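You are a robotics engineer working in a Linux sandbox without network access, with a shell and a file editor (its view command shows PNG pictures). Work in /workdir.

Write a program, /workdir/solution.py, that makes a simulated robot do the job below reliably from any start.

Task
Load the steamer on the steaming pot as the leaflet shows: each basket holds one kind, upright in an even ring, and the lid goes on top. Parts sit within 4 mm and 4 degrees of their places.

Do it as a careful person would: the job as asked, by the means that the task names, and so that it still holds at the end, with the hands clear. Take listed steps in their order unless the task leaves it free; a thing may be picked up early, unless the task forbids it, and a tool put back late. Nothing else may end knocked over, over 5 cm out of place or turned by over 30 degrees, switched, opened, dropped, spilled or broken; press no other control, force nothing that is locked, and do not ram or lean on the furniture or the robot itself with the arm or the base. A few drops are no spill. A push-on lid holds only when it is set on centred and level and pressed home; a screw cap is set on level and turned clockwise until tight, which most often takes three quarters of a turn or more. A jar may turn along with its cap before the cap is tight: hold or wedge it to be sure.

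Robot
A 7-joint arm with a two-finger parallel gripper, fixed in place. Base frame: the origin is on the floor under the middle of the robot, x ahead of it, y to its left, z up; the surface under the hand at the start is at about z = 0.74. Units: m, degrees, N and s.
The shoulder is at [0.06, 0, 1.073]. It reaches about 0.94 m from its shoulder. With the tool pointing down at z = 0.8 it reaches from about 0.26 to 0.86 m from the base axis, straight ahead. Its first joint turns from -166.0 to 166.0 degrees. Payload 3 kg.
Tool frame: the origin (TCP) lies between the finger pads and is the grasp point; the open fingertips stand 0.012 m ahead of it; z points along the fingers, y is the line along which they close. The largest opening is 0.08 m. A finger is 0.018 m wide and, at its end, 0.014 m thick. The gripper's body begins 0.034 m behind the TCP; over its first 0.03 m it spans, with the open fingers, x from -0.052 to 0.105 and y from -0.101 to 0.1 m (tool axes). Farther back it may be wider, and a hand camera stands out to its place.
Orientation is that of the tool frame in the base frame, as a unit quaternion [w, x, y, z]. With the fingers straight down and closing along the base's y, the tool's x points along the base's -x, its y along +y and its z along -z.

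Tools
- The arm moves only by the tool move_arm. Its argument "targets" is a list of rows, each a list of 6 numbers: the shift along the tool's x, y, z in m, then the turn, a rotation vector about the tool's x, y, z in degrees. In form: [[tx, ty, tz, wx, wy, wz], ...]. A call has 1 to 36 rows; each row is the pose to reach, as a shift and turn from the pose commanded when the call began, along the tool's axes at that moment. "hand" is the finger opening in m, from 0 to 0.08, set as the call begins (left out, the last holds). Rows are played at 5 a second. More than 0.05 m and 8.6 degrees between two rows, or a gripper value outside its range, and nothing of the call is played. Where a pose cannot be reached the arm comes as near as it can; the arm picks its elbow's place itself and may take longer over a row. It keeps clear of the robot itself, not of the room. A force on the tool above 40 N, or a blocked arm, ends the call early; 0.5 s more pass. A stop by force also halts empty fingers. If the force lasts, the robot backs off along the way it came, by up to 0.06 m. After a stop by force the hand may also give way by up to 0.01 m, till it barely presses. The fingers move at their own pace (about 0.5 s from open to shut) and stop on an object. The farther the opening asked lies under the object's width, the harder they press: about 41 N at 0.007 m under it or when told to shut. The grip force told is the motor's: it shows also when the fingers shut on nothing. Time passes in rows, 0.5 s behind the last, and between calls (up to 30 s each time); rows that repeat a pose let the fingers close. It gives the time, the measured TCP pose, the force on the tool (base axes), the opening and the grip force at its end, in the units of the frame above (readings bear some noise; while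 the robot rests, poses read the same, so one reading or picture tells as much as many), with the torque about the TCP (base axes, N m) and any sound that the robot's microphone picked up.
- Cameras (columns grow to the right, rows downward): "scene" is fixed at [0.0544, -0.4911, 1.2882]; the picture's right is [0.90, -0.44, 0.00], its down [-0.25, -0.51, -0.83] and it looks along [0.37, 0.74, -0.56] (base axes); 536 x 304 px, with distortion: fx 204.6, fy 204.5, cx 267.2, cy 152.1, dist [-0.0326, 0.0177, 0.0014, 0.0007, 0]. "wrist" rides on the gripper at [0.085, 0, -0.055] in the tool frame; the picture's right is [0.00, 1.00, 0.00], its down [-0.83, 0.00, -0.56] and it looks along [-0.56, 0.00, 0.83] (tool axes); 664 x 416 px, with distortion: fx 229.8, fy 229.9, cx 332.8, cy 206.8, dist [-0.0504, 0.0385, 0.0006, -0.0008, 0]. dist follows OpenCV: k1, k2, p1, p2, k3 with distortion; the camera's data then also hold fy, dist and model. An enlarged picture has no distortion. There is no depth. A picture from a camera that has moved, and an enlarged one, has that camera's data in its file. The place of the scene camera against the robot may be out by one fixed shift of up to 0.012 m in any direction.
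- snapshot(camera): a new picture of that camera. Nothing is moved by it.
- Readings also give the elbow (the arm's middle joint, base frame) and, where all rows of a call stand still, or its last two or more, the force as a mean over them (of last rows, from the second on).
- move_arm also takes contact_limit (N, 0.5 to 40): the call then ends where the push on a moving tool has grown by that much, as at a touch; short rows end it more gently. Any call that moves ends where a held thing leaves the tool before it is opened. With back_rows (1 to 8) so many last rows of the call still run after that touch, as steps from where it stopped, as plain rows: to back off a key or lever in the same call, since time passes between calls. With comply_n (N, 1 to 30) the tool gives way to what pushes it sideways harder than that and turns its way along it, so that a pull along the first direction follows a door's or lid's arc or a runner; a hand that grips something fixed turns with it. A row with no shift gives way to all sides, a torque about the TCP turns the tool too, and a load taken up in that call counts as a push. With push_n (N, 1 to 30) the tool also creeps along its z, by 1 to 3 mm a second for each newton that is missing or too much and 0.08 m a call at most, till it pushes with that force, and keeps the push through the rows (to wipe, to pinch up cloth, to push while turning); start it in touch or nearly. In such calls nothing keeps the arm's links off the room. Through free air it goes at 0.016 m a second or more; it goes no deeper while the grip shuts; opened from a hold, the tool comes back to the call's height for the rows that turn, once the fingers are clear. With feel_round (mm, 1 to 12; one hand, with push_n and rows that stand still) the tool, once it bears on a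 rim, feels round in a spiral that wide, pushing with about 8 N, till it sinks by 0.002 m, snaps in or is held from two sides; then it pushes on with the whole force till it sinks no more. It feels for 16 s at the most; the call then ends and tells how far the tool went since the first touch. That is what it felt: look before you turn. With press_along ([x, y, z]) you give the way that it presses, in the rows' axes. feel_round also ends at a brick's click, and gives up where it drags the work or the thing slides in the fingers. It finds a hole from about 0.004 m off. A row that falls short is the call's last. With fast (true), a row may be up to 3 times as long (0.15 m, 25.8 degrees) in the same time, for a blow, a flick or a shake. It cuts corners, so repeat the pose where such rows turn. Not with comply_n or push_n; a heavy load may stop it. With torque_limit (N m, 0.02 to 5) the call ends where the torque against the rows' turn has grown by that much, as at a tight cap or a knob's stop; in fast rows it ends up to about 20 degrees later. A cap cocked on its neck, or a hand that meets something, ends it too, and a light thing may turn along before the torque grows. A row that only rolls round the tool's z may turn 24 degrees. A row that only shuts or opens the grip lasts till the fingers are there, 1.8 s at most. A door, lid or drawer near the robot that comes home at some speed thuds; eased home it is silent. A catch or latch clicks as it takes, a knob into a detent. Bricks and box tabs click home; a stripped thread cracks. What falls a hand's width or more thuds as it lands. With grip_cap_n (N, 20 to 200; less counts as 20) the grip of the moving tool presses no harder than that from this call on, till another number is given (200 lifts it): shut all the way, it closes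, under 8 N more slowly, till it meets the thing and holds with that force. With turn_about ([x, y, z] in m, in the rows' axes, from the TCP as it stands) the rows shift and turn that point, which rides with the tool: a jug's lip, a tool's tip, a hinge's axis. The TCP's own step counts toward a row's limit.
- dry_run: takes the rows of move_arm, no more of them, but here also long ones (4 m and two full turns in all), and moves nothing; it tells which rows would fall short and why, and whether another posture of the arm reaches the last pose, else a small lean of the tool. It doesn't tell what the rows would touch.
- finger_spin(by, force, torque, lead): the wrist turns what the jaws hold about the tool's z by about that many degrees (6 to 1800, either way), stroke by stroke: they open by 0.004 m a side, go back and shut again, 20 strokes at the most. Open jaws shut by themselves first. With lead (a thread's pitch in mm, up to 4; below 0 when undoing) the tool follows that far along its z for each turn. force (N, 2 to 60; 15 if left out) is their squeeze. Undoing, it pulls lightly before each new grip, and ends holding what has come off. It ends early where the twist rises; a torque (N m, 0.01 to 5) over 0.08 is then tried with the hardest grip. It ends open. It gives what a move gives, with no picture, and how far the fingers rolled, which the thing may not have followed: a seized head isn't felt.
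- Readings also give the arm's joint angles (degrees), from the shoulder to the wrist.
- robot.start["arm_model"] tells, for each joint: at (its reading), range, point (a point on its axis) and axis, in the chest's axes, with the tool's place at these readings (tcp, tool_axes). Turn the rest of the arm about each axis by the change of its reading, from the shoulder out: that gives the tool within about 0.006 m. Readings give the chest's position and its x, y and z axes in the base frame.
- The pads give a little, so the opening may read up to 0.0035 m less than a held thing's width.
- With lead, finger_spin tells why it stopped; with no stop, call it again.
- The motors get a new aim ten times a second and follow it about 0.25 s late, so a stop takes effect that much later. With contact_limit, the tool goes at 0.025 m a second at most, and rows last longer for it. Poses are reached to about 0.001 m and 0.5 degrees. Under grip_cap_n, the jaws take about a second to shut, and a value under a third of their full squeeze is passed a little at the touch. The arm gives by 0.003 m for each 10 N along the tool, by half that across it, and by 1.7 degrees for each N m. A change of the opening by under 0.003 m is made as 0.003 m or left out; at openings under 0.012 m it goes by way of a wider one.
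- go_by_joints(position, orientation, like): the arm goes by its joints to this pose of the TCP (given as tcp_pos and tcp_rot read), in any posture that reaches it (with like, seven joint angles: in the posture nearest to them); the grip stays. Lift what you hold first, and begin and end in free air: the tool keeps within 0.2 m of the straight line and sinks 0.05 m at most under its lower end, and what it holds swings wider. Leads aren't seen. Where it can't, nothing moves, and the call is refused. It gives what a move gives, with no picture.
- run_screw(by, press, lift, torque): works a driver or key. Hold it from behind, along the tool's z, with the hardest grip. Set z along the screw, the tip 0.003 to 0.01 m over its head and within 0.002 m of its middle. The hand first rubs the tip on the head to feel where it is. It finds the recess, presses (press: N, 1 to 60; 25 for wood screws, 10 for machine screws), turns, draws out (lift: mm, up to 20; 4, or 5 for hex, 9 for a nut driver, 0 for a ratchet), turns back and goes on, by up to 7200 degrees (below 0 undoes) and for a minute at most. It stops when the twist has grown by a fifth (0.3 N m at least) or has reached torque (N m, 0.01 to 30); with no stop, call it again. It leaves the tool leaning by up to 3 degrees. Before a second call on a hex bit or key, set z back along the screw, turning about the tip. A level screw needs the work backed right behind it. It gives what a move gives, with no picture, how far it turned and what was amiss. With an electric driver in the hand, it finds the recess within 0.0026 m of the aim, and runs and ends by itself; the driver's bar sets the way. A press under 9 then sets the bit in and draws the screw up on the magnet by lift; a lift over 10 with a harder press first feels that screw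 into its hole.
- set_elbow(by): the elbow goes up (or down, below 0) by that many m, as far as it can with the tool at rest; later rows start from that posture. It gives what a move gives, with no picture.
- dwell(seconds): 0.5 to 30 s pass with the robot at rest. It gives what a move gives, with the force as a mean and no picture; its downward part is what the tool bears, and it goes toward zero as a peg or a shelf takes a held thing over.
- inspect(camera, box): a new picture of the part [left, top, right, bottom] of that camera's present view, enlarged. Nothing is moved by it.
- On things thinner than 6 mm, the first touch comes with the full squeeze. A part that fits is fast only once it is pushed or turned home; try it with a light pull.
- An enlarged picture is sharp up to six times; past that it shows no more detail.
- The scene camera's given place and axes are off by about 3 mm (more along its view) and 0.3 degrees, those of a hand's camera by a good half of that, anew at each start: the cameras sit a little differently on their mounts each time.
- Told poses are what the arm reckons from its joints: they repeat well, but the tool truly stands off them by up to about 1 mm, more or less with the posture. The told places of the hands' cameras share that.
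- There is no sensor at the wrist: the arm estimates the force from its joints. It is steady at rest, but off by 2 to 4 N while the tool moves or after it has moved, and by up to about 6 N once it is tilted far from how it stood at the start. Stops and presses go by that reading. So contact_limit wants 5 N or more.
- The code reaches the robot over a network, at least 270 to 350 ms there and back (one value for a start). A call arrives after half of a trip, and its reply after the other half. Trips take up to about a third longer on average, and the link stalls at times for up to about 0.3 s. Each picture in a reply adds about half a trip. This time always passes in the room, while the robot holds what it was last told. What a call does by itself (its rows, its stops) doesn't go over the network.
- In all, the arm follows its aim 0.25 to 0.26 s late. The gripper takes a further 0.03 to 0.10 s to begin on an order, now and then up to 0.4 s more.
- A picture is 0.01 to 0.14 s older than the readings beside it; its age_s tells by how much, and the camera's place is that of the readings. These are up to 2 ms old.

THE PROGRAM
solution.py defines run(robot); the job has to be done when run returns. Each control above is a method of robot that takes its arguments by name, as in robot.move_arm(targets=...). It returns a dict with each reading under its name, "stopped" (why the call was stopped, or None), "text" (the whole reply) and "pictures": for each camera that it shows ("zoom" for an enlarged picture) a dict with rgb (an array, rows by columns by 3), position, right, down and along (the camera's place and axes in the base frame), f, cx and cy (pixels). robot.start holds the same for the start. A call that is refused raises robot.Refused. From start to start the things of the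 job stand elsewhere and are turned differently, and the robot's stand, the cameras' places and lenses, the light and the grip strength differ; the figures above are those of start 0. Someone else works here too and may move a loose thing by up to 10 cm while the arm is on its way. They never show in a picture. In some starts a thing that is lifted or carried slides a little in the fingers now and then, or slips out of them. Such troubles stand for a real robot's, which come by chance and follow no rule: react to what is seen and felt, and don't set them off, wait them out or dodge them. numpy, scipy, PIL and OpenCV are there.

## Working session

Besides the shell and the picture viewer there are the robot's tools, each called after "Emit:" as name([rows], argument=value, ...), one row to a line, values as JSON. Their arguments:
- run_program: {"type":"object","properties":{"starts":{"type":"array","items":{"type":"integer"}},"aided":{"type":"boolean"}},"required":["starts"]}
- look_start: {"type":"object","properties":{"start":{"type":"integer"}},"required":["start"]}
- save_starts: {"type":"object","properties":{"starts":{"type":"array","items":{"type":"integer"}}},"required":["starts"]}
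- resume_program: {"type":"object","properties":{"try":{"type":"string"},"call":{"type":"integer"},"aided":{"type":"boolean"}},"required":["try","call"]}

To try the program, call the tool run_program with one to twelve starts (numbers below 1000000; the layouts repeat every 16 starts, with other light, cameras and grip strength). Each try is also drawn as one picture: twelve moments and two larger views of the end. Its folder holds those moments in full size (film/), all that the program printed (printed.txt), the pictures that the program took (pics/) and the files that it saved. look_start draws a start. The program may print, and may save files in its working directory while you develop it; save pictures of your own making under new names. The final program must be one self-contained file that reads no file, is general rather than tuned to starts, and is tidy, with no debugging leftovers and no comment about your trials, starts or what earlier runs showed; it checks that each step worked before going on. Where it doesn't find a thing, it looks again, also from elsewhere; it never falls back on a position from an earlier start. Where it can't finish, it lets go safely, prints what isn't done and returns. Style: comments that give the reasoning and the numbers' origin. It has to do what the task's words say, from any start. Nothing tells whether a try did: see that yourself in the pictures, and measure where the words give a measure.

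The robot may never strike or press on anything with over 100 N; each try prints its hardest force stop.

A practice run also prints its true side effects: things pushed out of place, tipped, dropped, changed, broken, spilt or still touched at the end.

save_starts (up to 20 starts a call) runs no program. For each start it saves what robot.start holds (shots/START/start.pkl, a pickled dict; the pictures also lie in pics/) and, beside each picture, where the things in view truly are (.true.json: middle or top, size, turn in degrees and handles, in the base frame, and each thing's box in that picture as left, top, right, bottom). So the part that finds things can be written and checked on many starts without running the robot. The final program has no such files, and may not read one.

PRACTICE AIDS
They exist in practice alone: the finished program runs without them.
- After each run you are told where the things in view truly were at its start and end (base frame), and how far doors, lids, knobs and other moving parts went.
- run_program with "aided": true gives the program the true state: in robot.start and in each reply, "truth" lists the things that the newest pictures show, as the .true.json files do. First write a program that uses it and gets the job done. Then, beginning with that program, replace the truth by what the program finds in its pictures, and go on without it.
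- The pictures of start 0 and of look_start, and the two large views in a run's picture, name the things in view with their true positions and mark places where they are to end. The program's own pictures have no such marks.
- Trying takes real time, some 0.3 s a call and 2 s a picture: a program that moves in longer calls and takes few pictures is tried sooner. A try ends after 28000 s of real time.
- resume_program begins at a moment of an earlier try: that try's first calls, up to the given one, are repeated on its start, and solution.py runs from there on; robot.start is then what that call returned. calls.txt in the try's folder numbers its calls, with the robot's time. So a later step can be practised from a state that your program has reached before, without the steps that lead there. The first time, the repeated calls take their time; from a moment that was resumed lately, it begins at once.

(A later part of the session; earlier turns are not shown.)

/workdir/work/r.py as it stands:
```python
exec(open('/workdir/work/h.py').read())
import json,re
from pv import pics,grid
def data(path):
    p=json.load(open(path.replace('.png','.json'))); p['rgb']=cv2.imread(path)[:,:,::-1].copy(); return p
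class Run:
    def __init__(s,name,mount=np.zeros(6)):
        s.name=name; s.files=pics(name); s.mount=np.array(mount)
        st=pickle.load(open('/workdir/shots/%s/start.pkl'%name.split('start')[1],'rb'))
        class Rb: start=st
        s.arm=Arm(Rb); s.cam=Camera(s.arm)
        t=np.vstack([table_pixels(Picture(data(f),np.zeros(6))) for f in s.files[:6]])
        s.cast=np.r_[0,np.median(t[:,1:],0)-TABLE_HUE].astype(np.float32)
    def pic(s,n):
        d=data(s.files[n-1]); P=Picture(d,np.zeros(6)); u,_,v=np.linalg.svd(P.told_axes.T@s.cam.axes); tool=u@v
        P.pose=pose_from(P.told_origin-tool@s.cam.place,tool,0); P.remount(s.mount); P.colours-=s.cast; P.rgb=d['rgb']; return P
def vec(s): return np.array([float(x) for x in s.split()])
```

Emit:
run_program(starts=[103,104,105,106,107,108,109,110,111,112,113,114])

```text
start 103: the program ran to its end; ended at 1350 s after 784 calls; force stops 0; side effects: none; picture: runs/059_start103/film.png
truly, at the start (base frame, m): steaming pot middle [0.515, 0.393, 0.77], turned -54.0 degrees; bamboo basket middle [0.417, 0.58, 0.768], turned -48.0 degrees; white bun middle [0.814, 0.34, 0.756], turned 154.0 degrees; white bun middle [0.684, 0.064, 0.766], turned -133.0 degrees; white bun middle [0.382, 0.245, 0.756], turned -47.0 degrees; white bun middle [0.839, 0.158, 0.762], turned 5.0 degrees; bamboo basket middle [0.324, 0.782, 0.768], turned 118.0 degrees; round green dumpling middle [0.605, 0.197, 0.764], turned -136.0 degrees; round green dumpling middle [0.658, 0.342, 0.764], turned -161.0 degrees; round green dumpling middle [0.708, -0.023, 0.754], turned -14.0 degrees; round green dumpling middle [0.32, 0.286, 0.754], turned 16.0 degrees; bamboo basket middle [0.261, 0.442, 0.768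], turned 33.0 degrees; open yellow dumpling middle [0.44, 0.218, 0.755], turned -135.0 degrees; open yellow dumpling middle [0.532, 0.216, 0.765], turned 67.0 degrees; open yellow dumpling middle [0.605, 0.27, 0.765], turned 71.0 degrees; open yellow dumpling middle [0.717, 0.212, 0.765], turned -21.0 degrees
truly, at the end (base frame, m): steaming pot middle [0.515, 0.393, 0.77], turned -54.0 degrees; bamboo basket middle [0.514, 0.393, 0.82], turned -55.0 degrees; bamboo basket middle [0.515, 0.393, 0.916], turned 126.0 degrees; bamboo basket middle [0.514, 0.393, 0.868], turned -54.0 degrees; bamboo lid middle [0.515, 0.393, 0.965], turned -50.0 degrees; leaflet middle [0.695, 0.605, 0.873], turned -44.0 degrees
The steamer is loaded.

start 104: the program ran to its end; ended at 1303 s after 670 calls; force stops 0; side effects: none; picture: runs/059_start104/film.png
truly, at the start (base frame, m): steaming pot middle [0.463, -0.427, 0.77], turned -133.0 degrees; bamboo basket middle [0.68, -0.333, 0.768], turned -134.0 degrees; white bun middle [0.317, -0.478, 0.766], turned 1.0 degrees; white bun middle [0.201, -0.684, 0.766], turned -4.0 degrees; white bun middle [0.187, -0.39, 0.756], turned -98.0 degrees; white bun middle [0.311, -0.638, 0.766], turned 86.0 degrees; bamboo basket middle [0.855, -0.199, 0.768], turned -4.0 degrees; round green dumpling middle [0.411, -0.785, 0.754], turned -66.0 degrees; round green dumpling middle [0.079, -0.518, 0.754], turned 27.0 degrees; round green dumpling middle [0.269, -0.788, 0.764], turned 172.0 degrees; round green dumpling middle [0.302, -0.321, 0.754], turned 16.0 degrees; bamboo basket middle [0.537, -0.214, 0.768], turned -53.0 degrees; open yellow dumpling middle [0.136, -0.727, 0.755], turned -146.0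 degrees; open yellow dumpling middle [0.028, -0.631, 0.755], turned -28.0 degrees; open yellow dumpling middle [0.227, -0.441, 0.765], turned -110.0 degrees; open yellow dumpling middle [0.382, -0.241, 0.755], turned -141.0 degrees
truly, at the end (base frame, m): steaming pot middle [0.463, -0.427, 0.77], turned -133.0 degrees; bamboo basket middle [0.462, -0.427, 0.868], turned -132.0 degrees; bamboo basket middle [0.464, -0.427, 0.916], turned 48.0 degrees; bamboo basket middle [0.464, -0.428, 0.82], turned -131.0 degrees; bamboo lid middle [0.463, -0.428, 0.965], turned -137.0 degrees; leaflet middle [0.655, -0.649, 0.873], turned -138.0 degrees
At the ring of 4 green dumplings: the green dumpling slipped out of the fingers; looking again.
At the ring of 4 green dumplings: there is no clear way for the hand; looking again.
The steamer is loaded.

start 105: the program ran to its end; ended at 1595 s after 918 calls; force stops 0; side effects: none; picture: runs/059_start105/film.png
truly, at the start (base frame, m): steaming pot middle [0.389, 0.431, 0.77], turned -45.0 degrees; bamboo basket middle [0.293, 0.612, 0.768], turned -45.0 degrees; white bun middle [0.765, 0.332, 0.756], turned 53.0 degrees; white bun middle [0.604, 0.323, 0.766], turned -76.0 degrees; white bun middle [0.492, 0.083, 0.761], turned 31.0 degrees; white bun middle [0.329, 0.206, 0.756], turned 124.0 degrees; bamboo basket middle [0.159, 0.766, 0.768], turned -4.0 degrees; round green dumpling middle [0.42, 0.299, 0.759], turned 28.0 degrees; round green dumpling middle [0.521, 0.442, 0.753], turned 11.0 degrees; round green dumpling middle [0.801, 0.212, 0.754], turned -140.0 degrees; round green dumpling middle [0.208, 0.339, 0.754], turned -48.0 degrees; bamboo basket middle [0.159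, 0.477, 0.768], turned 35.0 degrees; open yellow dumpling middle [0.573, 0.074, 0.765], turned 143.0 degrees; open yellow dumpling middle [0.568, 0.268, 0.765], turned 87.0 degrees; open yellow dumpling middle [0.398, 0.236, 0.765], turned -171.0 degrees; open yellow dumpling middle [0.472, 0.152, 0.765], turned 162.0 degrees
truly, at the end (base frame, m): steaming pot middle [0.345, 0.393, 0.77], turned -46.0 degrees; bamboo basket middle [0.346, 0.392, 0.868], turned -45.0 degrees; bamboo basket middle [0.345, 0.392, 0.916], turned -44.0 degrees; bamboo basket middle [0.346, 0.391, 0.82], turned -45.0 degrees; bamboo lid middle [0.347, 0.392, 0.965], turned -39.0 degrees
At basket 1: the green dumpling is not where it was; looking again.
At basket 1: the green dumpling is not where it was; looking again.
The steamer is loaded.

start 106: the program ran to its end; ended at 1274 s after 697 calls; force stops 0; side effects: none; picture: runs/059_start106/film.png
truly, at the start (base frame, m): steaming pot middle [0.456, 0.479, 0.77], turned -45.0 degrees; bamboo basket middle [0.329, 0.647, 0.768], turned -45.0 degrees; white bun middle [0.607, 0.304, 0.766], turned 24.0 degrees; white bun middle [0.505, 0.181, 0.766], turned 64.0 degrees; white bun middle [0.386, 0.176, 0.756], turned -12.0 degrees; white bun middle [0.459, 0.118, 0.756], turned -160.0 degrees; bamboo basket middle [0.241, 0.843, 0.768], turned 117.0 degrees; round green dumpling middle [0.785, 0.474, 0.754], turned -43.0 degrees; round green dumpling middle [0.408, 0.241, 0.76], turned 171.0 degrees; round green dumpling middle [0.548, 0.069, 0.754], turned 29.0 degrees; round green dumpling middle [0.301, 0.318, 0.754], turned 66.0 degrees; bamboo basket middle [0.198, 0.51, 0.768],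 turned 33.0 degrees; open yellow dumpling middle [0.794, 0.22, 0.755], turned -133.0 degrees; open yellow dumpling middle [0.671, 0.204, 0.765], turned 152.0 degrees; open yellow dumpling middle [0.332, 0.377, 0.755], turned 130.0 degrees; open yellow dumpling middle [0.741, 0.132, 0.755], turned 82.0 degrees
truly, at the end (base frame, m): steaming pot middle [0.456, 0.479, 0.77], turned -45.0 degrees; bamboo basket middle [0.456, 0.479, 0.82], turned -44.0 degrees; bamboo basket middle [0.457, 0.479, 0.916], turned 135.0 degrees; bamboo basket middle [0.456, 0.479, 0.868], turned -45.0 degrees; bamboo lid middle [0.456, 0.478, 0.965], turned -48.0 degrees; leaflet middle [0.592, 0.689, 0.873], turned -47.0 degrees
The steamer is loaded.

start 107: the program ran to its end; ended at 1154 s after 671 calls; force stops 0; side effects: none; picture: runs/059_start107/film.png
truly, at the start (base frame, m): steaming pot middle [0.465, 0.346, 0.77], turned -42.0 degrees; bamboo basket middle [0.369, 0.533, 0.768], turned -47.0 degrees; white bun middle [0.787, 0.053, 0.756], turned -165.0 degrees; white bun middle [0.687, 0.116, 0.766], turned -88.0 degrees; white bun middle [0.568, 0.13, 0.766], turned -9.0 degrees; white bun middle [0.655, 0.038, 0.766], turned -8.0 degrees; bamboo basket middle [0.29, 0.743, 0.768], turned 69.0 degrees; round green dumpling middle [0.823, 0.315, 0.754], turned -84.0 degrees; round green dumpling middle [0.343, 0.235, 0.754], turned 103.0 degrees; round green dumpling middle [0.81, 0.126, 0.759], turned 179.0 degrees; round green dumpling middle [0.679, 0.253, 0.764], turned 145.0 degrees; bamboo basket middle [0.231, 0.414, 0.768], turned 42.0 degrees; open yellow dumpling middle [0.75, 0.299, 0.755], turned -56.0 degrees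; open yellow dumpling middle [0.708, -0.051, 0.755], turned 179.0 degrees; open yellow dumpling middle [0.396, 0.182, 0.755], turned 5.0 degrees; open yellow dumpling middle [0.536, -0.006, 0.755], turned 131.0 degrees
truly, at the end (base frame, m): steaming pot middle [0.465, 0.346, 0.77], turned -42.0 degrees; bamboo basket middle [0.465, 0.346, 0.82], turned -42.0 degrees; bamboo basket middle [0.465, 0.344, 0.916], turned 138.0 degrees; bamboo basket middle [0.466, 0.344, 0.868], turned -41.0 degrees; bamboo lid middle [0.464, 0.344, 0.965], turned -32.0 degrees; leaflet middle [0.657, 0.573, 0.873], turned -39.0 degrees
The steamer is loaded.

start 108: the program ran to its end; ended at 1308 s after 728 calls; force stops 0; side effects: none; picture: runs/059_start108/film.png
truly, at the start (base frame, m): steaming pot middle [0.439, 0.474, 0.77], turned -41.0 degrees; bamboo basket middle [0.338, 0.641, 0.768], turned -40.0 degrees; white bun middle [0.468, 0.135, 0.756], turned 29.0 degrees; white bun middle [0.549, 0.395, 0.766], turned 16.0 degrees; white bun middle [0.623, 0.08, 0.761], turned -118.0 degrees; white bun middle [0.76, 0.452, 0.756], turned -7.0 degrees; bamboo basket middle [0.235, 0.838, 0.768], turned 47.0 degrees; round green dumpling middle [0.631, 0.199, 0.764], turned -91.0 degrees; round green dumpling middle [0.53, 0.105, 0.759], turned 133.0 degrees; round green dumpling middle [0.478, 0.308, 0.764], turned 151.0 degrees; round green dumpling middle [0.36, 0.24, 0.754], turned 142.0 degrees; bamboo basket middle [0.194, 0.513, 0.768], turned 35.0 degrees; open yellow dumpling middle [0.759, 0.279, 0.765], turned -67.0 degrees; open yellow dumpling middle [0.439, 0.264, 0.765], turned 36.0 degrees; open yellow dumpling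 middle [0.713, 0.109, 0.755], turned 41.0 degrees; open yellow dumpling middle [0.663, 0.375, 0.765], turned -138.0 degrees
truly, at the end (base frame, m): steaming pot middle [0.439, 0.474, 0.77], turned -41.0 degrees; bamboo basket middle [0.439, 0.474, 0.82], turned -41.0 degrees; bamboo basket middle [0.439, 0.476, 0.916], turned -40.0 degrees; bamboo basket middle [0.439, 0.474, 0.868], turned -41.0 degrees; bamboo lid middle [0.44, 0.476, 0.965], turned 100.0 degrees; leaflet middle [0.61, 0.702, 0.873], turned -35.0 degrees
The steamer is loaded.

start 109: the program ran to its end; ended at 1186 s after 652 calls; force stops 0; side effects: none; picture: runs/059_start109/film.png
truly, at the start (base frame, m): steaming pot middle [0.357, 0.465, 0.77], turned -45.0 degrees; bamboo basket middle [0.267, 0.639, 0.768], turned -44.0 degrees; white bun middle [0.686, 0.282, 0.766], turned -85.0 degrees; white bun middle [0.537, 0.241, 0.766], turned 130.0 degrees; white bun middle [0.706, 0.433, 0.756], turned 7.0 degrees; white bun middle [0.261, 0.303, 0.756], turned 10.0 degrees; bamboo basket middle [0.149, 0.845, 0.768], turned -19.0 degrees; round green dumpling middle [0.445, 0.352, 0.764], turned 174.0 degrees; round green dumpling middle [0.481, 0.196, 0.764], turned -74.0 degrees; round green dumpling middle [0.712, 0.173, 0.754], turned 50.0 degrees; round green dumpling middle [0.58, 0.365, 0.764], turned 73.0 degrees; bamboo basket middle [0.122, 0.508, 0.768], turned 36.0 degrees; open yellow dumpling middle [0.379, 0.258, 0.765], turned 99.0 degrees; open yellow dumpling middle [0.285, 0.228, 0.755], turned -164.0 degrees; open yellow dumpling middle [0.218, 0.386, 0.755], turned 77.0 degrees; open yellow dumpling middle [0.534, 0.321,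 0.765], turned 93.0 degrees
truly, at the end (base frame, m): steaming pot middle [0.357, 0.465, 0.77], turned -45.0 degrees; bamboo basket middle [0.356, 0.465, 0.82], turned -46.0 degrees; bamboo basket middle [0.356, 0.466, 0.916], turned -46.0 degrees; bamboo basket middle [0.356, 0.466, 0.868], turned -45.0 degrees; bamboo lid middle [0.357, 0.465, 0.965], turned -47.0 degrees; leaflet middle [0.56, 0.666, 0.873], turned -51.0 degrees
The steamer is loaded.

start 110: the program ran to its end; ended at 1381 s after 766 calls; force stops 0; side effects: none; picture: runs/059_start110/film.png
truly, at the start (base frame, m): steaming pot middle [0.457, 0.416, 0.77], turned 136.0 degrees; bamboo basket middle [0.329, 0.576, 0.768], turned -45.0 degrees; white bun middle [0.621, 0.328, 0.766], turned 127.0 degrees; white bun middle [0.704, 0.208, 0.766], turned 8.0 degrees; white bun middle [0.721, 0.347, 0.756], turned 63.0 degrees; white bun middle [0.331, 0.187, 0.756], turned 99.0 degrees; bamboo basket middle [0.264, 0.783, 0.768], turned 133.0 degrees; round green dumpling middle [0.525, 0.003, 0.754], turned 74.0 degrees; round green dumpling middle [0.262, 0.278, 0.754], turned -58.0 degrees; round green dumpling middle [0.474, 0.053, 0.754], turned 131.0 degrees; round green dumpling middle [0.62, 0.039, 0.764], turned -141.0 degrees; bamboo basket middle [0.195, 0.435, 0.768], turned 38.0 degrees; open yellow dumpling middle [0.793, 0.188, 0.765], turned -33.0 degrees; open yellow dumpling middle [0.458, 0.147, 0.765], turned -139.0 degrees; open yellow dumpling middle [0.705, 0.009, 0.756], turned 50.0 degrees; open yellow dumpling middle [0.668, 0.273, 0.765], turned 115.0 degrees
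truly, at the end (base frame, m): steaming pot middle [0.457, 0.416, 0.77], turned 136.0 degrees; bamboo basket middle [0.457, 0.416, 0.82], turned -44.0 degrees; bamboo basket middle [0.456, 0.416, 0.916], turned 136.0 degrees; bamboo basket middle [0.456, 0.417, 0.868], turned -44.0 degrees; bamboo lid middle [0.458, 0.416, 0.965], turned -38.0 degrees; leaflet middle [0.578, 0.639, 0.873], turned -41.0 degrees
At basket 3: the basket slipped out of the fingers; looking again.
At the ring of 5 yellow dumplings: the yellow dumpling slipped out of the fingers; looking again.
The steamer is loaded.

start 111: the program ran to its end; ended at 1229 s after 686 calls; force stops 0; side effects: none; picture: runs/059_start111/film.png
truly, at the start (base frame, m): steaming pot middle [0.494, 0.461, 0.77], turned -42.0 degrees; bamboo basket middle [0.404, 0.644, 0.768], turned -41.0 degrees; white bun middle [0.6, 0.251, 0.766], turned -166.0 degrees; white bun middle [0.668, 0.286, 0.766], turned -166.0 degrees; white bun middle [0.687, 0.025, 0.756], turned 12.0 degrees; white bun middle [0.801, 0.132, 0.756], turned -177.0 degrees; bamboo basket middle [0.294, 0.834, 0.768], turned -132.0 degrees; round green dumpling middle [0.806, 0.345, 0.759], turned -111.0 degrees; round green dumpling middle [0.57, 0.314, 0.764], turned -125.0 degrees; round green dumpling middle [0.609, 0.068, 0.754], turned -47.0 degrees; round green dumpling middle [0.454, 0.238, 0.754], turned 123.0 degrees; bamboo basket middle [0.265, 0.513, 0.768], turned 35.0 degrees; open yellow dumpling middle [0.624, 0.458, 0.755], turned 45.0 degrees; open yellow dumpling middle [0.785, 0.263, 0.765], turned -27.0 degrees; open yellow dumpling middle [0.514, 0.166, 0.755], turned 95.0 degrees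; open yellow dumpling middle [0.678, 0.161, 0.765], turned 63.0 degrees
truly, at the end (base frame, m): steaming pot middle [0.494, 0.461, 0.77], turned -42.0 degrees; bamboo basket middle [0.495, 0.462, 0.82], turned -42.0 degrees; bamboo basket middle [0.495, 0.461, 0.916], turned -42.0 degrees; bamboo basket middle [0.495, 0.462, 0.868], turned -41.0 degrees; bamboo lid middle [0.495, 0.461, 0.965], turned -135.0 degrees; leaflet middle [0.721, 0.617, 0.873], turned -43.0 degrees
The steamer is loaded.

start 112: the program ran to its end; ended at 1978 s after 1076 calls; force stops 0; side effects: none; picture: runs/059_start112/film.png
truly, at the start (base frame, m): steaming pot middle [0.58, 0.03, 0.77], turned -90.0 degrees; bamboo basket middle [0.65, 0.23, 0.768], turned -93.0 degrees; white bun middle [0.702, -0.085, 0.762], turned -111.0 degrees; white bun middle [0.839, -0.243, 0.756], turned -92.0 degrees; white bun middle [0.637, -0.334, 0.766], turned -18.0 degrees; white bun middle [0.417, 0.045, 0.756], turned 104.0 degrees; bamboo basket middle [0.75, 0.429, 0.768], turned -103.0 degrees; round green dumpling middle [0.611, -0.109, 0.764], turned 98.0 degrees; round green dumpling middle [0.459, -0.152, 0.764], turned -125.0 degrees; round green dumpling middle [0.506, -0.403, 0.754], turned 149.0 degrees; round green dumpling middle [0.374, -0.155, 0.754], turned 163.0 degrees; bamboo basket middle [0.45, 0.225, 0.768], turned -10.0 degrees; open yellow dumpling middle [0.431, -0.349, 0.765], turned 13.0 degrees; open yellow dumpling middle [0.74, -0.198, 0.756], turned 90.0 degrees; open yellow dumpling middle [0.727, 0.06, 0.755], turned 168.0 degrees; open yellow dumpling middle [0.769, -0.274, 0.755], turned -147.0 degrees
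truly, at the end (base frame, m): steaming pot middle [0.515, -0.009, 0.77], turned -90.0 degrees; bamboo basket middle [0.514, -0.008, 0.868], turned -90.0 degrees; bamboo basket middle [0.514, -0.008, 0.916], turned -91.0 degrees; bamboo basket middle [0.515, -0.007, 0.82], turned -92.0 degrees; bamboo lid middle [0.515, -0.009, 0.965], turned -94.0 degrees
At basket 1: the pot is not where it was; looking again.
At basket 3: the basket slipped out of the fingers; looking again.
At the ring of 5 yellow dumplings: the yellow dumpling slipped out of the fingers; looking again.
At the lid: the lid slipped out of the fingers; looking again.
The steamer is loaded.

start 113: the program ran to its end; ended at 1570 s after 891 calls; force stops 0; side effects: none; picture: runs/059_start113/film.png
truly, at the start (base frame, m): steaming pot middle [0.555, 0.018, 0.77], turned -96.0 degrees; bamboo basket middle [0.622, 0.225, 0.768], turned -85.0 degrees; white bun middle [0.493, -0.269, 0.766], turned -13.0 degrees; white bun middle [0.325, -0.076, 0.756], turned 165.0 degrees; white bun middle [0.394, 0.087, 0.756], turned -113.0 degrees; white bun middle [0.711, -0.193, 0.756], turned 14.0 degrees; bamboo basket middle [0.618, 0.438, 0.768], turned -22.0 degrees; round green dumpling middle [0.387, -0.323, 0.764], turned 129.0 degrees; round green dumpling middle [0.4, -0.088, 0.76], turned -12.0 degrees; round green dumpling middle [0.326, -0.143, 0.754], turned -106.0 degrees; round green dumpling middle [0.378, -0.243, 0.764], turned -9.0 degrees; bamboo basket middle [0.397, 0.232, 0.768], turned -9.0 degrees; open yellow dumpling middle [0.348, -0.451, 0.755], turned -154.0 degrees; open yellow dumpling middle [0.478, -0.436, 0.755], turned -162.0 degrees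; open yellow dumpling middle [0.554, -0.262, 0.765], turned 27.0 degrees; open yellow dumpling middle [0.696, -0.274, 0.755], turned -153.0 degrees
truly, at the end (base frame, m): steaming pot middle [0.555, 0.018, 0.77], turned -96.0 degrees; bamboo basket middle [0.556, 0.019, 0.82], turned -96.0 degrees; bamboo basket middle [0.556, 0.018, 0.916], turned -96.0 degrees; bamboo basket middle [0.555, 0.018, 0.868], turned -96.0 degrees; bamboo lid middle [0.555, 0.018, 0.965], turned -86.0 degrees; leaflet middle [0.833, 0.092, 0.873], turned -93.0 degrees; square board middle [0.51, -0.235, 0.745], turned -90.0 degrees
At the ring of 5 yellow dumplings: the yellow dumpling slipped out of the fingers; looking again.
At the ring of 5 yellow dumplings: the yellow dumpling slipped out of the fingers; looking again.
At the ring of 5 yellow dumplings: the yellow dumpling slipped out of the fingers; looking again.
The steamer is loaded.

start 114: the program ran to its end; ended at 1064 s after 595 calls; force stops 0; side effects: none; picture: runs/059_start114/film.png
truly, at the start (base frame, m): steaming pot middle [0.346, 0.449, 0.77], turned -43.0 degrees; bamboo basket middle [0.253, 0.666, 0.768], turned -48.0 degrees; white bun middle [0.319, 0.217, 0.756], turned -160.0 degrees; white bun middle [0.449, 0.265, 0.766], turned -85.0 degrees; white bun middle [0.506, 0.361, 0.766], turned 23.0 degrees; white bun middle [0.481, 0.193, 0.766], turned -109.0 degrees; bamboo basket middle [0.131, 0.816, 0.768], turned 42.0 degrees; round green dumpling middle [0.633, 0.206, 0.764], turned -104.0 degrees; round green dumpling middle [0.189, 0.358, 0.754], turned 44.0 degrees; round green dumpling middle [0.76, 0.226, 0.754], turned -146.0 degrees; round green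 dumpling middle [0.528, 0.124, 0.764], turned 60.0 degrees; bamboo basket middle [0.126, 0.517, 0.768], turned 32.0 degrees; open yellow dumpling middle [0.556, 0.424, 0.765], turned -90.0 degrees; open yellow dumpling middle [0.402, 0.326, 0.765], turned -84.0 degrees; open yellow dumpling middle [0.694, 0.302, 0.765], turned 57.0 degrees; open yellow dumpling middle [0.378, 0.178, 0.755], turned 156.0 degrees
truly, at the end (base frame, m): steaming pot middle [0.346, 0.449, 0.77], turned -43.0 degrees; bamboo basket middle [0.346, 0.45, 0.868], turned -43.0 degrees; bamboo basket middle [0.347, 0.449, 0.916], turned -42.0 degrees; bamboo basket middle [0.348, 0.449, 0.82], turned -43.0 degrees; bamboo lid middle [0.347, 0.449, 0.965], turned -52.0 degrees; leaflet middle [0.57, 0.642, 0.873], turned -47.0 degrees; square board middle [0.534, 0.29, 0.745], turned -47.0 degrees
The steamer is loaded.
```

```bash
cd /workdir/work && cat ver.py && cat > true_059.txt <<'E'
{103:(0.515,0.393,-54,[(0.514,0.393,-55),(0.514,0.393,-54),(0.515,0.393,126)]),
104:(0.463,-0.427,-133,[(0.464,-0.428,-131),(0.462,-0.427,-132),(0.464,-0.427,48)]),
105:(0.345,0.393,-46,[(0.346,0.391,-45),(0.346,0.392,-45),(0.345,0.392,-44)]),
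106:(0.456,0.479,-45,[(0.456,0.479,-44),(0.456,0.479,-45),(0.457,0.479,135)]),
107:(0.465,0.346,-42,[(0.465,0.346,-42),(0.466,0.344,-41),(0.465,0.344,138)]),
108:(0.439,0.474,-41,[(0.439,0.474,-41),(0.439,0.474,-41),(0.439,0.476,-40)]),
109:(0.357,0.465,-45,[(0.356,0.465,-46),(0.356,0.466,-45),(0.356,0.466,-46)]),
110:(0.457,0.416,136,[(0.457,0.416,-44),(0.456,0.417,-44),(0.456,0.416,136)]),
111:(0.494,0.461,-42,[(0.495,0.462,-42),(0.495,0.462,-41),(0.495,0.461,-42)]),
112:(0.515,-0.009,-90,[(0.515,-0.007,-92),(0.514,-0.008,-90),(0.514,-0.008,-91)]),
113:(0.555,0.018,-96,[(0.556,0.019,-96),(0.555,0.018,-96),(0.556,0.018,-96)]),
114:(0.346,0.449,-43,[(0.348,0.449,-43),(0.346,0.450,-43),(0.347,0.449,-42)])}
E
timeout 560 python3 ver.py 059
```

```text
"""Measure the finished rings of unaided tries from their saved pictures, against the true pot."""
exec(open('/workdir/work/r.py').read())
import sys
from multiprocessing import Pool
np.set_printoptions(precision=1,suppress=True,linewidth=200)
TRUE=eval(open('/workdir/work/true_%s.txt'%sys.argv[1]).read())
class Run2(Run):
    def __init__(s,name):
        s.name=name; s.files=pics(name); s.mount=np.zeros(6)
        class Rb: start=pickle.load(open('/workdir/shots/0/start.pkl','rb'))
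        s.arm=Arm(Rb); s.cam=Camera(s.arm)
        t=np.vstack([table_pixels(Picture(data(f),np.zeros(6))) for f in s.files[:6]])
        s.cast=np.r_[0,np.median(t[:,1:],0)-TABLE_HUE].astype(np.float32)
def one(start):
    x,y,turn,bs=TRUE[start]; R=Run2('%s_start%d'%(sys.argv[1],start)); pot=Thing(POT,np.array([x,y,.74]),UP,turn)
    meta=[json.load(open(f.replace('.png','.json'))) for f in R.files]
    zoom=[i+1 for i,m in enumerate(meta) if 'dist' not in m]
    def aimed(n,target):
        m=meta[n-1]; d=target-m['position']; r=np.linalg.norm(d); z=d@m['along']
        if z<=0: return False
        h,w=cv2.imread(R.files[n-1]).shape[:2] if .17<r<.36 else (0,0)
        px=np.array([m['cx']+m['f']*(d@m['right'])/z,m['cy']+m['f']*(d@m['down'])/z])
        return h and np.abs(px/[w,h]-.5).max()<.22 and .17<w/m['f']*z<.42
    for k in range(len(zoom)-5):
        if zoom[k+5]-zoom[k]==5 and zoom[k]-1 not in zoom and all(aimed(n,pot.at(.06)) for n in zoom[k:k+6]):
            m,f,a=calibrate([R.pic(n) for n in zoom[k:k+6]],pot)
            if a>.6: R.mount=m; break
    out=['%d mount %s'%(start,R.mount*1e3)]; ims=[]
    for L,(kind,count) in enumerate(LAYERS):
        bx,by,bt=bs[L]; b0=Thing(BASKET,np.array([bx,by,.792+.048*L]),UP,bt); done=False
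        C=[n for n in zoom if n+1 in zoom and aimed(n,b0.at(.056)) and aimed(n+1,b0.at(.056))]
        for n in C[::-1]:
            P=[R.pic(n),R.pic(n+1)]
            if len(dumplings_in(b0,kind,P))<count: continue
            b,a=find_round(P,b0,leeway(4,4,3),1)
            if a<.5 or abs(b.foot[2]-b0.foot[2])>.004: continue
            b=Thing(BASKET,b.at(.056)-.056*UP,UP,bt)
            sc=Scene(); sc.stack=[b]; sc.slate=Slab(np.zeros(3),0,np.ones(3)*.01); sc.loaded=dumplings_in(b,kind,P); ag=[]
            for g in sc.loaded:
                f,a=find_dumpling(sc.singled_out(P,g),g,sc.ground_under); ag.append(a)
                if a>.4: g.foot,g.axis=f.foot,f.axis
            def errs(c,t,shift=0):
                t=min((t,t+180),key=lambda t:sum(min(apart(q,g.foot+shift) for q in c+RING_RADIUS*heading(t+(np.arange(count)+.5)*360/count)) for g in sc.loaded))
                Q=c+RING_RADIUS*heading(t+(np.arange(count)+.5)*360/count)
                return np.array([min(apart(q,g.foot+shift) for q in Q) for g in sc.loaded])*1e3
            out.append('   %s pic %d  vs basket %s  vs pot %s  tilt %s agree %.2f'%(kind.name[0],n,errs(b.foot,bt),errs(pot.foot,turn,b0.foot-b.foot),np.array([g.tilt for g in sc.loaded]),min(ag)))
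            ims.append(P[0].rgb[:,:,::-1]); done=True; break
        if not done: out.append('   %s NOT FOUND'%kind.name); ims.append(np.zeros((9,9,3),np.uint8))
    return '\n'.join(out),ims
if __name__=='__main__':
    with Pool(2) as pool: res=pool.map(one,list(TRUE))
    for r,_ in res: print(r)
    ims=[]
    for s,(_,I) in zip(TRUE,res):
        for i in I:
            i=np.ascontiguousarray(i); cv2.putText(i,str(s),(5,40),0,1.4,(0,0,255),3); ims.append(i)
    grid(ims,6,260,230,'/workdir/work/rings_%s.png'%sys.argv[1])
103 mount [-2.6 -0.3  1.8 -2.5  1.1 -2.5]
   w pic 88  vs basket [1.6 0.8 1.4 1.1]  vs pot [1.6 1.9 1.  1.4]  tilt [0.2 0.1 0.  0. ] agree 0.74
   g pic 137  vs basket [0.3 0.7 0.4 0.5]  vs pot [0.7 0.9 1.3 1.1]  tilt [0.1 0.1 0.1 0.1] agree 0.93
   y pic 189  vs basket [0.4 1.2 1.1 0.3 0.4]  vs pot [0.4 1.2 1.1 0.3 0.4]  tilt [0.1 0.2 0.2 0.2 0.1] agree 0.68
104 mount [-3.   1.   1.9  0.9 -0.   1.1]
   w pic 61  vs basket [1.2 1.5 0.8 1.9]  vs pot [2.5 0.4 1.4 1.6]  tilt [0.  0.  0.  0.2] agree 0.92
   g pic 137  vs basket [1.4 0.7 0.6 1. ]  vs pot [1.5 1.2 0.6 0.9]  tilt [0.1 0.1 0.1 0.1] agree 0.92
   y pic 187  vs basket [0.8 0.3 0.5 1.2 0.8]  vs pot [0.6 1.8 1.  1.2 1.3]  tilt [0.1 0.  0.2 0.1 0.1] agree 0.67
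105 mount [ 0.5 -0.1 -0.7  0.4  0.7  0.4]
   w pic 145  vs basket [1.3 1.1 1.3 0.8]  vs pot [1.7 2.1 0.3 2.4]  tilt [0.2 0.1 0.  0. ] agree 0.74
   g pic 188  vs basket [0.6 1.6 1.  1.4]  vs pot [2.  2.6 1.8 1.6]  tilt [0.1 0.1 0.1 0.1] agree 0.90
   y pic 240  vs basket [1.1 2.3 0.8 0.8 1.8]  vs pot [2.6 1.2 0.9 1.8 0.8]  tilt [0.2 0.1 0.2 0.1 0.2] agree 0.67
106 mount [ 2.2  0.8 -2.3 -1.  -0.5 -1.2]
   w pic 61  vs basket [1.1 0.7 0.8 1.5]  vs pot [1.4 1.4 0.4 0.8]  tilt [0.2 0.2 0.  0.1] agree 0.68
   g pic 116  vs basket [0.6 1.4 0.8 3.1]  vs pot [0.6 1.4 0.8 3.1]  tilt [ 0.1  0.1  0.1 15.5] agree 0.68
   y pic 176  vs basket [1.5 0.3 0.7 0.8 0.9]  vs pot [1.2 1.2 1.7 0.5 1.9]  tilt [0.2 0.2 0.2 0.2 0.2] agree 0.64
107 mount [ 0.7 -0.3 -2.9  1.8 -1.4  1. ]
   w pic 66  vs basket [0.6 0.2 0.3 0.6]  vs pot [0.6 0.2 0.3 0.6]  tilt [0.1 0.1 0.  0. ] agree 0.78
   g pic 121  vs basket [0.1 3.8 1.5 0.9]  vs pot [2.5 2.7 1.4 1.2]  tilt [ 0.1 13.5  0.1  0. ] agree 0.81
   y pic 173  vs basket [1.6 0.2 1.2 0.2 1.7]  vs pot [0.8 1.9 0.8 2.1 1.8]  tilt [0.2 0.1 0.3 0.2 0.2] agree 0.68
108 mount [-1.5 -0.4  0.1  2.1  0.2  2.5]
   w pic 76  vs basket [1.9 2.1 0.9 0.3]  vs pot [1.9 2.1 0.9 0.3]  tilt [0.1 0.1 0.  0. ] agree 0.71
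   g pic 127  vs basket [1.  0.2 1.2 1. ]  vs pot [1.  0.2 1.2 1. ]  tilt [0.1 0.1 0.1 0. ] agree 0.94
   y pic 185  vs basket [0.4 1.3 0.8 0.8 0.6]  vs pot [2.9 2.6 1.7 2.5 1.4]  tilt [0.1 0.1 0.  0.  0.1] agree 0.61
109 mount [-0.8  0.9 -0.2  1.3  0.1  1.3]
   w pic 76  vs basket [0.7 0.7 0.1 0.4]  vs pot [0.8 1.5 1.3 0.2]  tilt [0.  0.1 0.  0. ] agree 0.72
   g pic 121  vs basket [0.9 0.2 1.  0.9]  vs pot [2.  1.5 1.7 0.8]  tilt [0.1 0.1 0.1 0.1] agree 0.90
   y pic 171  vs basket [0.6 0.6 0.3 0.3 0.1]  vs pot [2.1 2.2 2.  0.7 1.2]  tilt [0.1 0.1 0.1 0.1 0.1] agree 0.56
110 mount [-1.3  0.   1.6 -1.3  1.  -0.8]
   w pic 68  vs basket [0.1 0.9 0.5 0.3]  vs pot [0.1 0.9 0.5 0.3]  tilt [0.1 0.2 0.  0. ] agree 0.94
   g pic 114  vs basket [1.5 0.8 0.6 0.6]  vs pot [1.2 0.7 0.8 0.8]  tilt [0.1 0.1 0.1 0.1] agree 0.93
   y pic 217  vs basket [0.8 0.1 0.1 1.  0.5]  vs pot [0.9 1.1 1.1 0.1 1. ]  tilt [0.1 0.1 0.1 0.1 0.1] agree 0.65
111 mount [-0.8 -0.4  2.3  0.1  1.9 -1.1]
   w pic 71  vs basket [1.3 0.2 0.7 1.3]  vs pot [1.7 1.2 0.7 0.8]  tilt [0.  0.  0.1 0. ] agree 0.94
   g pic 121  vs basket [0.7 0.4 1.2 0.6]  vs pot [1.3 0.7 0.9 1.6]  tilt [0.1 0.1 0.1 0.1] agree 0.85
   y pic 176  vs basket [0.8 1.1 0.5 1.  1. ]  vs pot [0.5 0.4 1.1 1.3 1.1]  tilt [0.1 0.1 0.2 0.1 0.2] agree 0.72
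112 mount [-0.7  1.1  0.2  2.4  0.6  1.8]
   w pic 119  vs basket [1.7 0.7 0.8 1.6]  vs pot [2.7 1.1 2.1 2.9]  tilt [0.1 0.  0.  0. ] agree 0.89
   g pic 166  vs basket [0.3 1.1 0.9 0.9]  vs pot [1.3 1.9 2.3 0.6]  tilt [0.1 0.1 0.1 0.1] agree 0.97
   y pic 265  vs basket [0.9 1.5 0.5 0.7 1.2]  vs pot [1.3 0.3 0.5 1.2 0.6]  tilt [0.1 0.2 0.1 0.1 0.1] agree 0.67
113 mount [ 0.3  1.   1.2 -1.   1.8 -0.3]
   w pic 71  vs basket [0.7 0.8 1.3 1.2]  vs pot [2.  2.  1.8 2.3]  tilt [0.2 0.2 0.1 0.1] agree 0.79
   g pic 115  vs basket [2.2 0.8 0.2 1.2]  vs pot [2.2 0.8 0.2 1.2]  tilt [13.2  0.1  0.1  0.1] agree 0.74
   y pic 239  vs basket [0.7 0.8 0.8 0.1 0.3]  vs pot [1.5 1.6 1.8 1.1 1.3]  tilt [0.2 0.3 0.2 0.3 0.2] agree 0.57
114 mount [ 0.1  0.4 -1.2  1.8 -0.2  1.5]
   w pic 71  vs basket [1.1 1.2 1.1 0.5]  vs pot [1.  1.9 1.  1.5]  tilt [0.1 0.1 0.  0. ] agree 0.74
   g pic 113  vs basket [1.2 0.5 0.9 0.6]  vs pot [0.3 0.8 1.3 1.3]  tilt [0.1 0.1 0.1 0.1] agree 0.79
   y pic 164  vs basket [0.4 1.6 0.7 0.3 1. ]  vs pot [1.2 0.7 0.9 1.  0.6]  tilt [0.2 0.1 0.1 0.2 0.1] agree 0.65
```

View /workdir/work/rings_059.png

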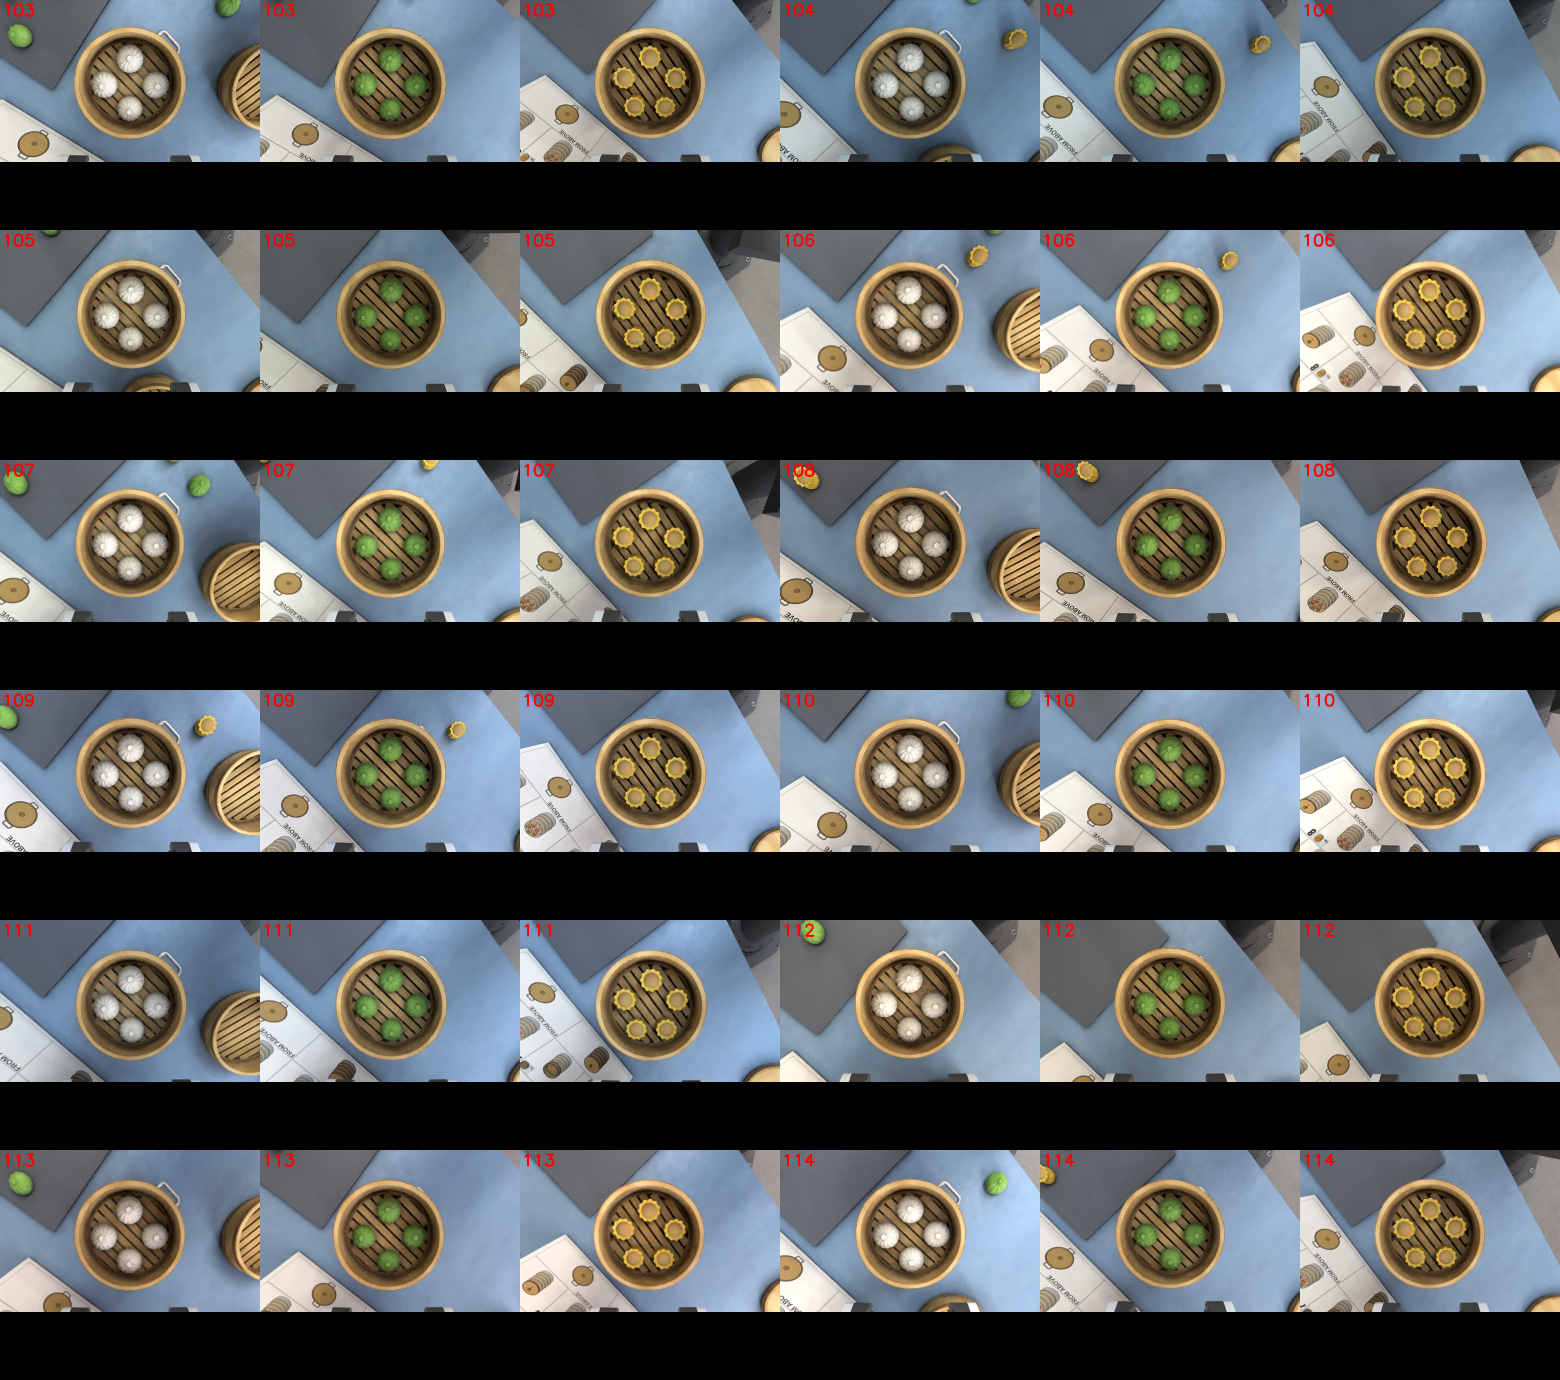

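```bash
cd /workdir/work && cat pv.py && python3 pv.py 059_start106:116,117,118,119 059_start107:121,122,123,124 059_start113:115,116,117,118
```

```text
import sys,cv2,glob,numpy as np
def pics(run):
    f=sorted(glob.glob('/workdir/runs/%s/pics/*.png'%run),key=lambda x:int(x.split('/')[-1].split('_')[0]))
    return [x for x in f if not x.split('/')[-1].startswith('000')]
def fitin(im,w,h):
    s=min(w/im.shape[1],h/im.shape[0]); x=cv2.resize(im,None,fx=s,fy=s,interpolation=cv2.INTER_AREA); o=np.zeros((h,w,3),np.uint8); x=x[:h,:w]; o[:x.shape[0],:x.shape[1]]=x; return o
def grid(ims,cols=3,w=480,h=400,path='/workdir/work/a.png'):
    ims=[fitin(i,w,h) for i in ims]
    while len(ims)%cols: ims.append(np.zeros_like(ims[0]))
    cv2.imwrite(path,np.vstack([np.hstack(ims[i:i+cols]) for i in range(0,len(ims),cols)]))
if __name__=='__main__':
    ims=[]
    for a in sys.argv[1:]:
        run,ns=a.split(':'); P=pics(run)
        ims+=[cv2.imread(P[int(n)-1]) for n in ns.split(',')]
    print([i.shape for i in ims]); grid(ims)
[(415, 664, 3), (415, 664, 3), (415, 664, 3), (415, 664, 3), (415, 664, 3), (415, 664, 3), (415, 664, 3), (415, 664, 3), (415, 664, 3), (415, 664, 3), (415, 664, 3), (415, 664, 3)]
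```

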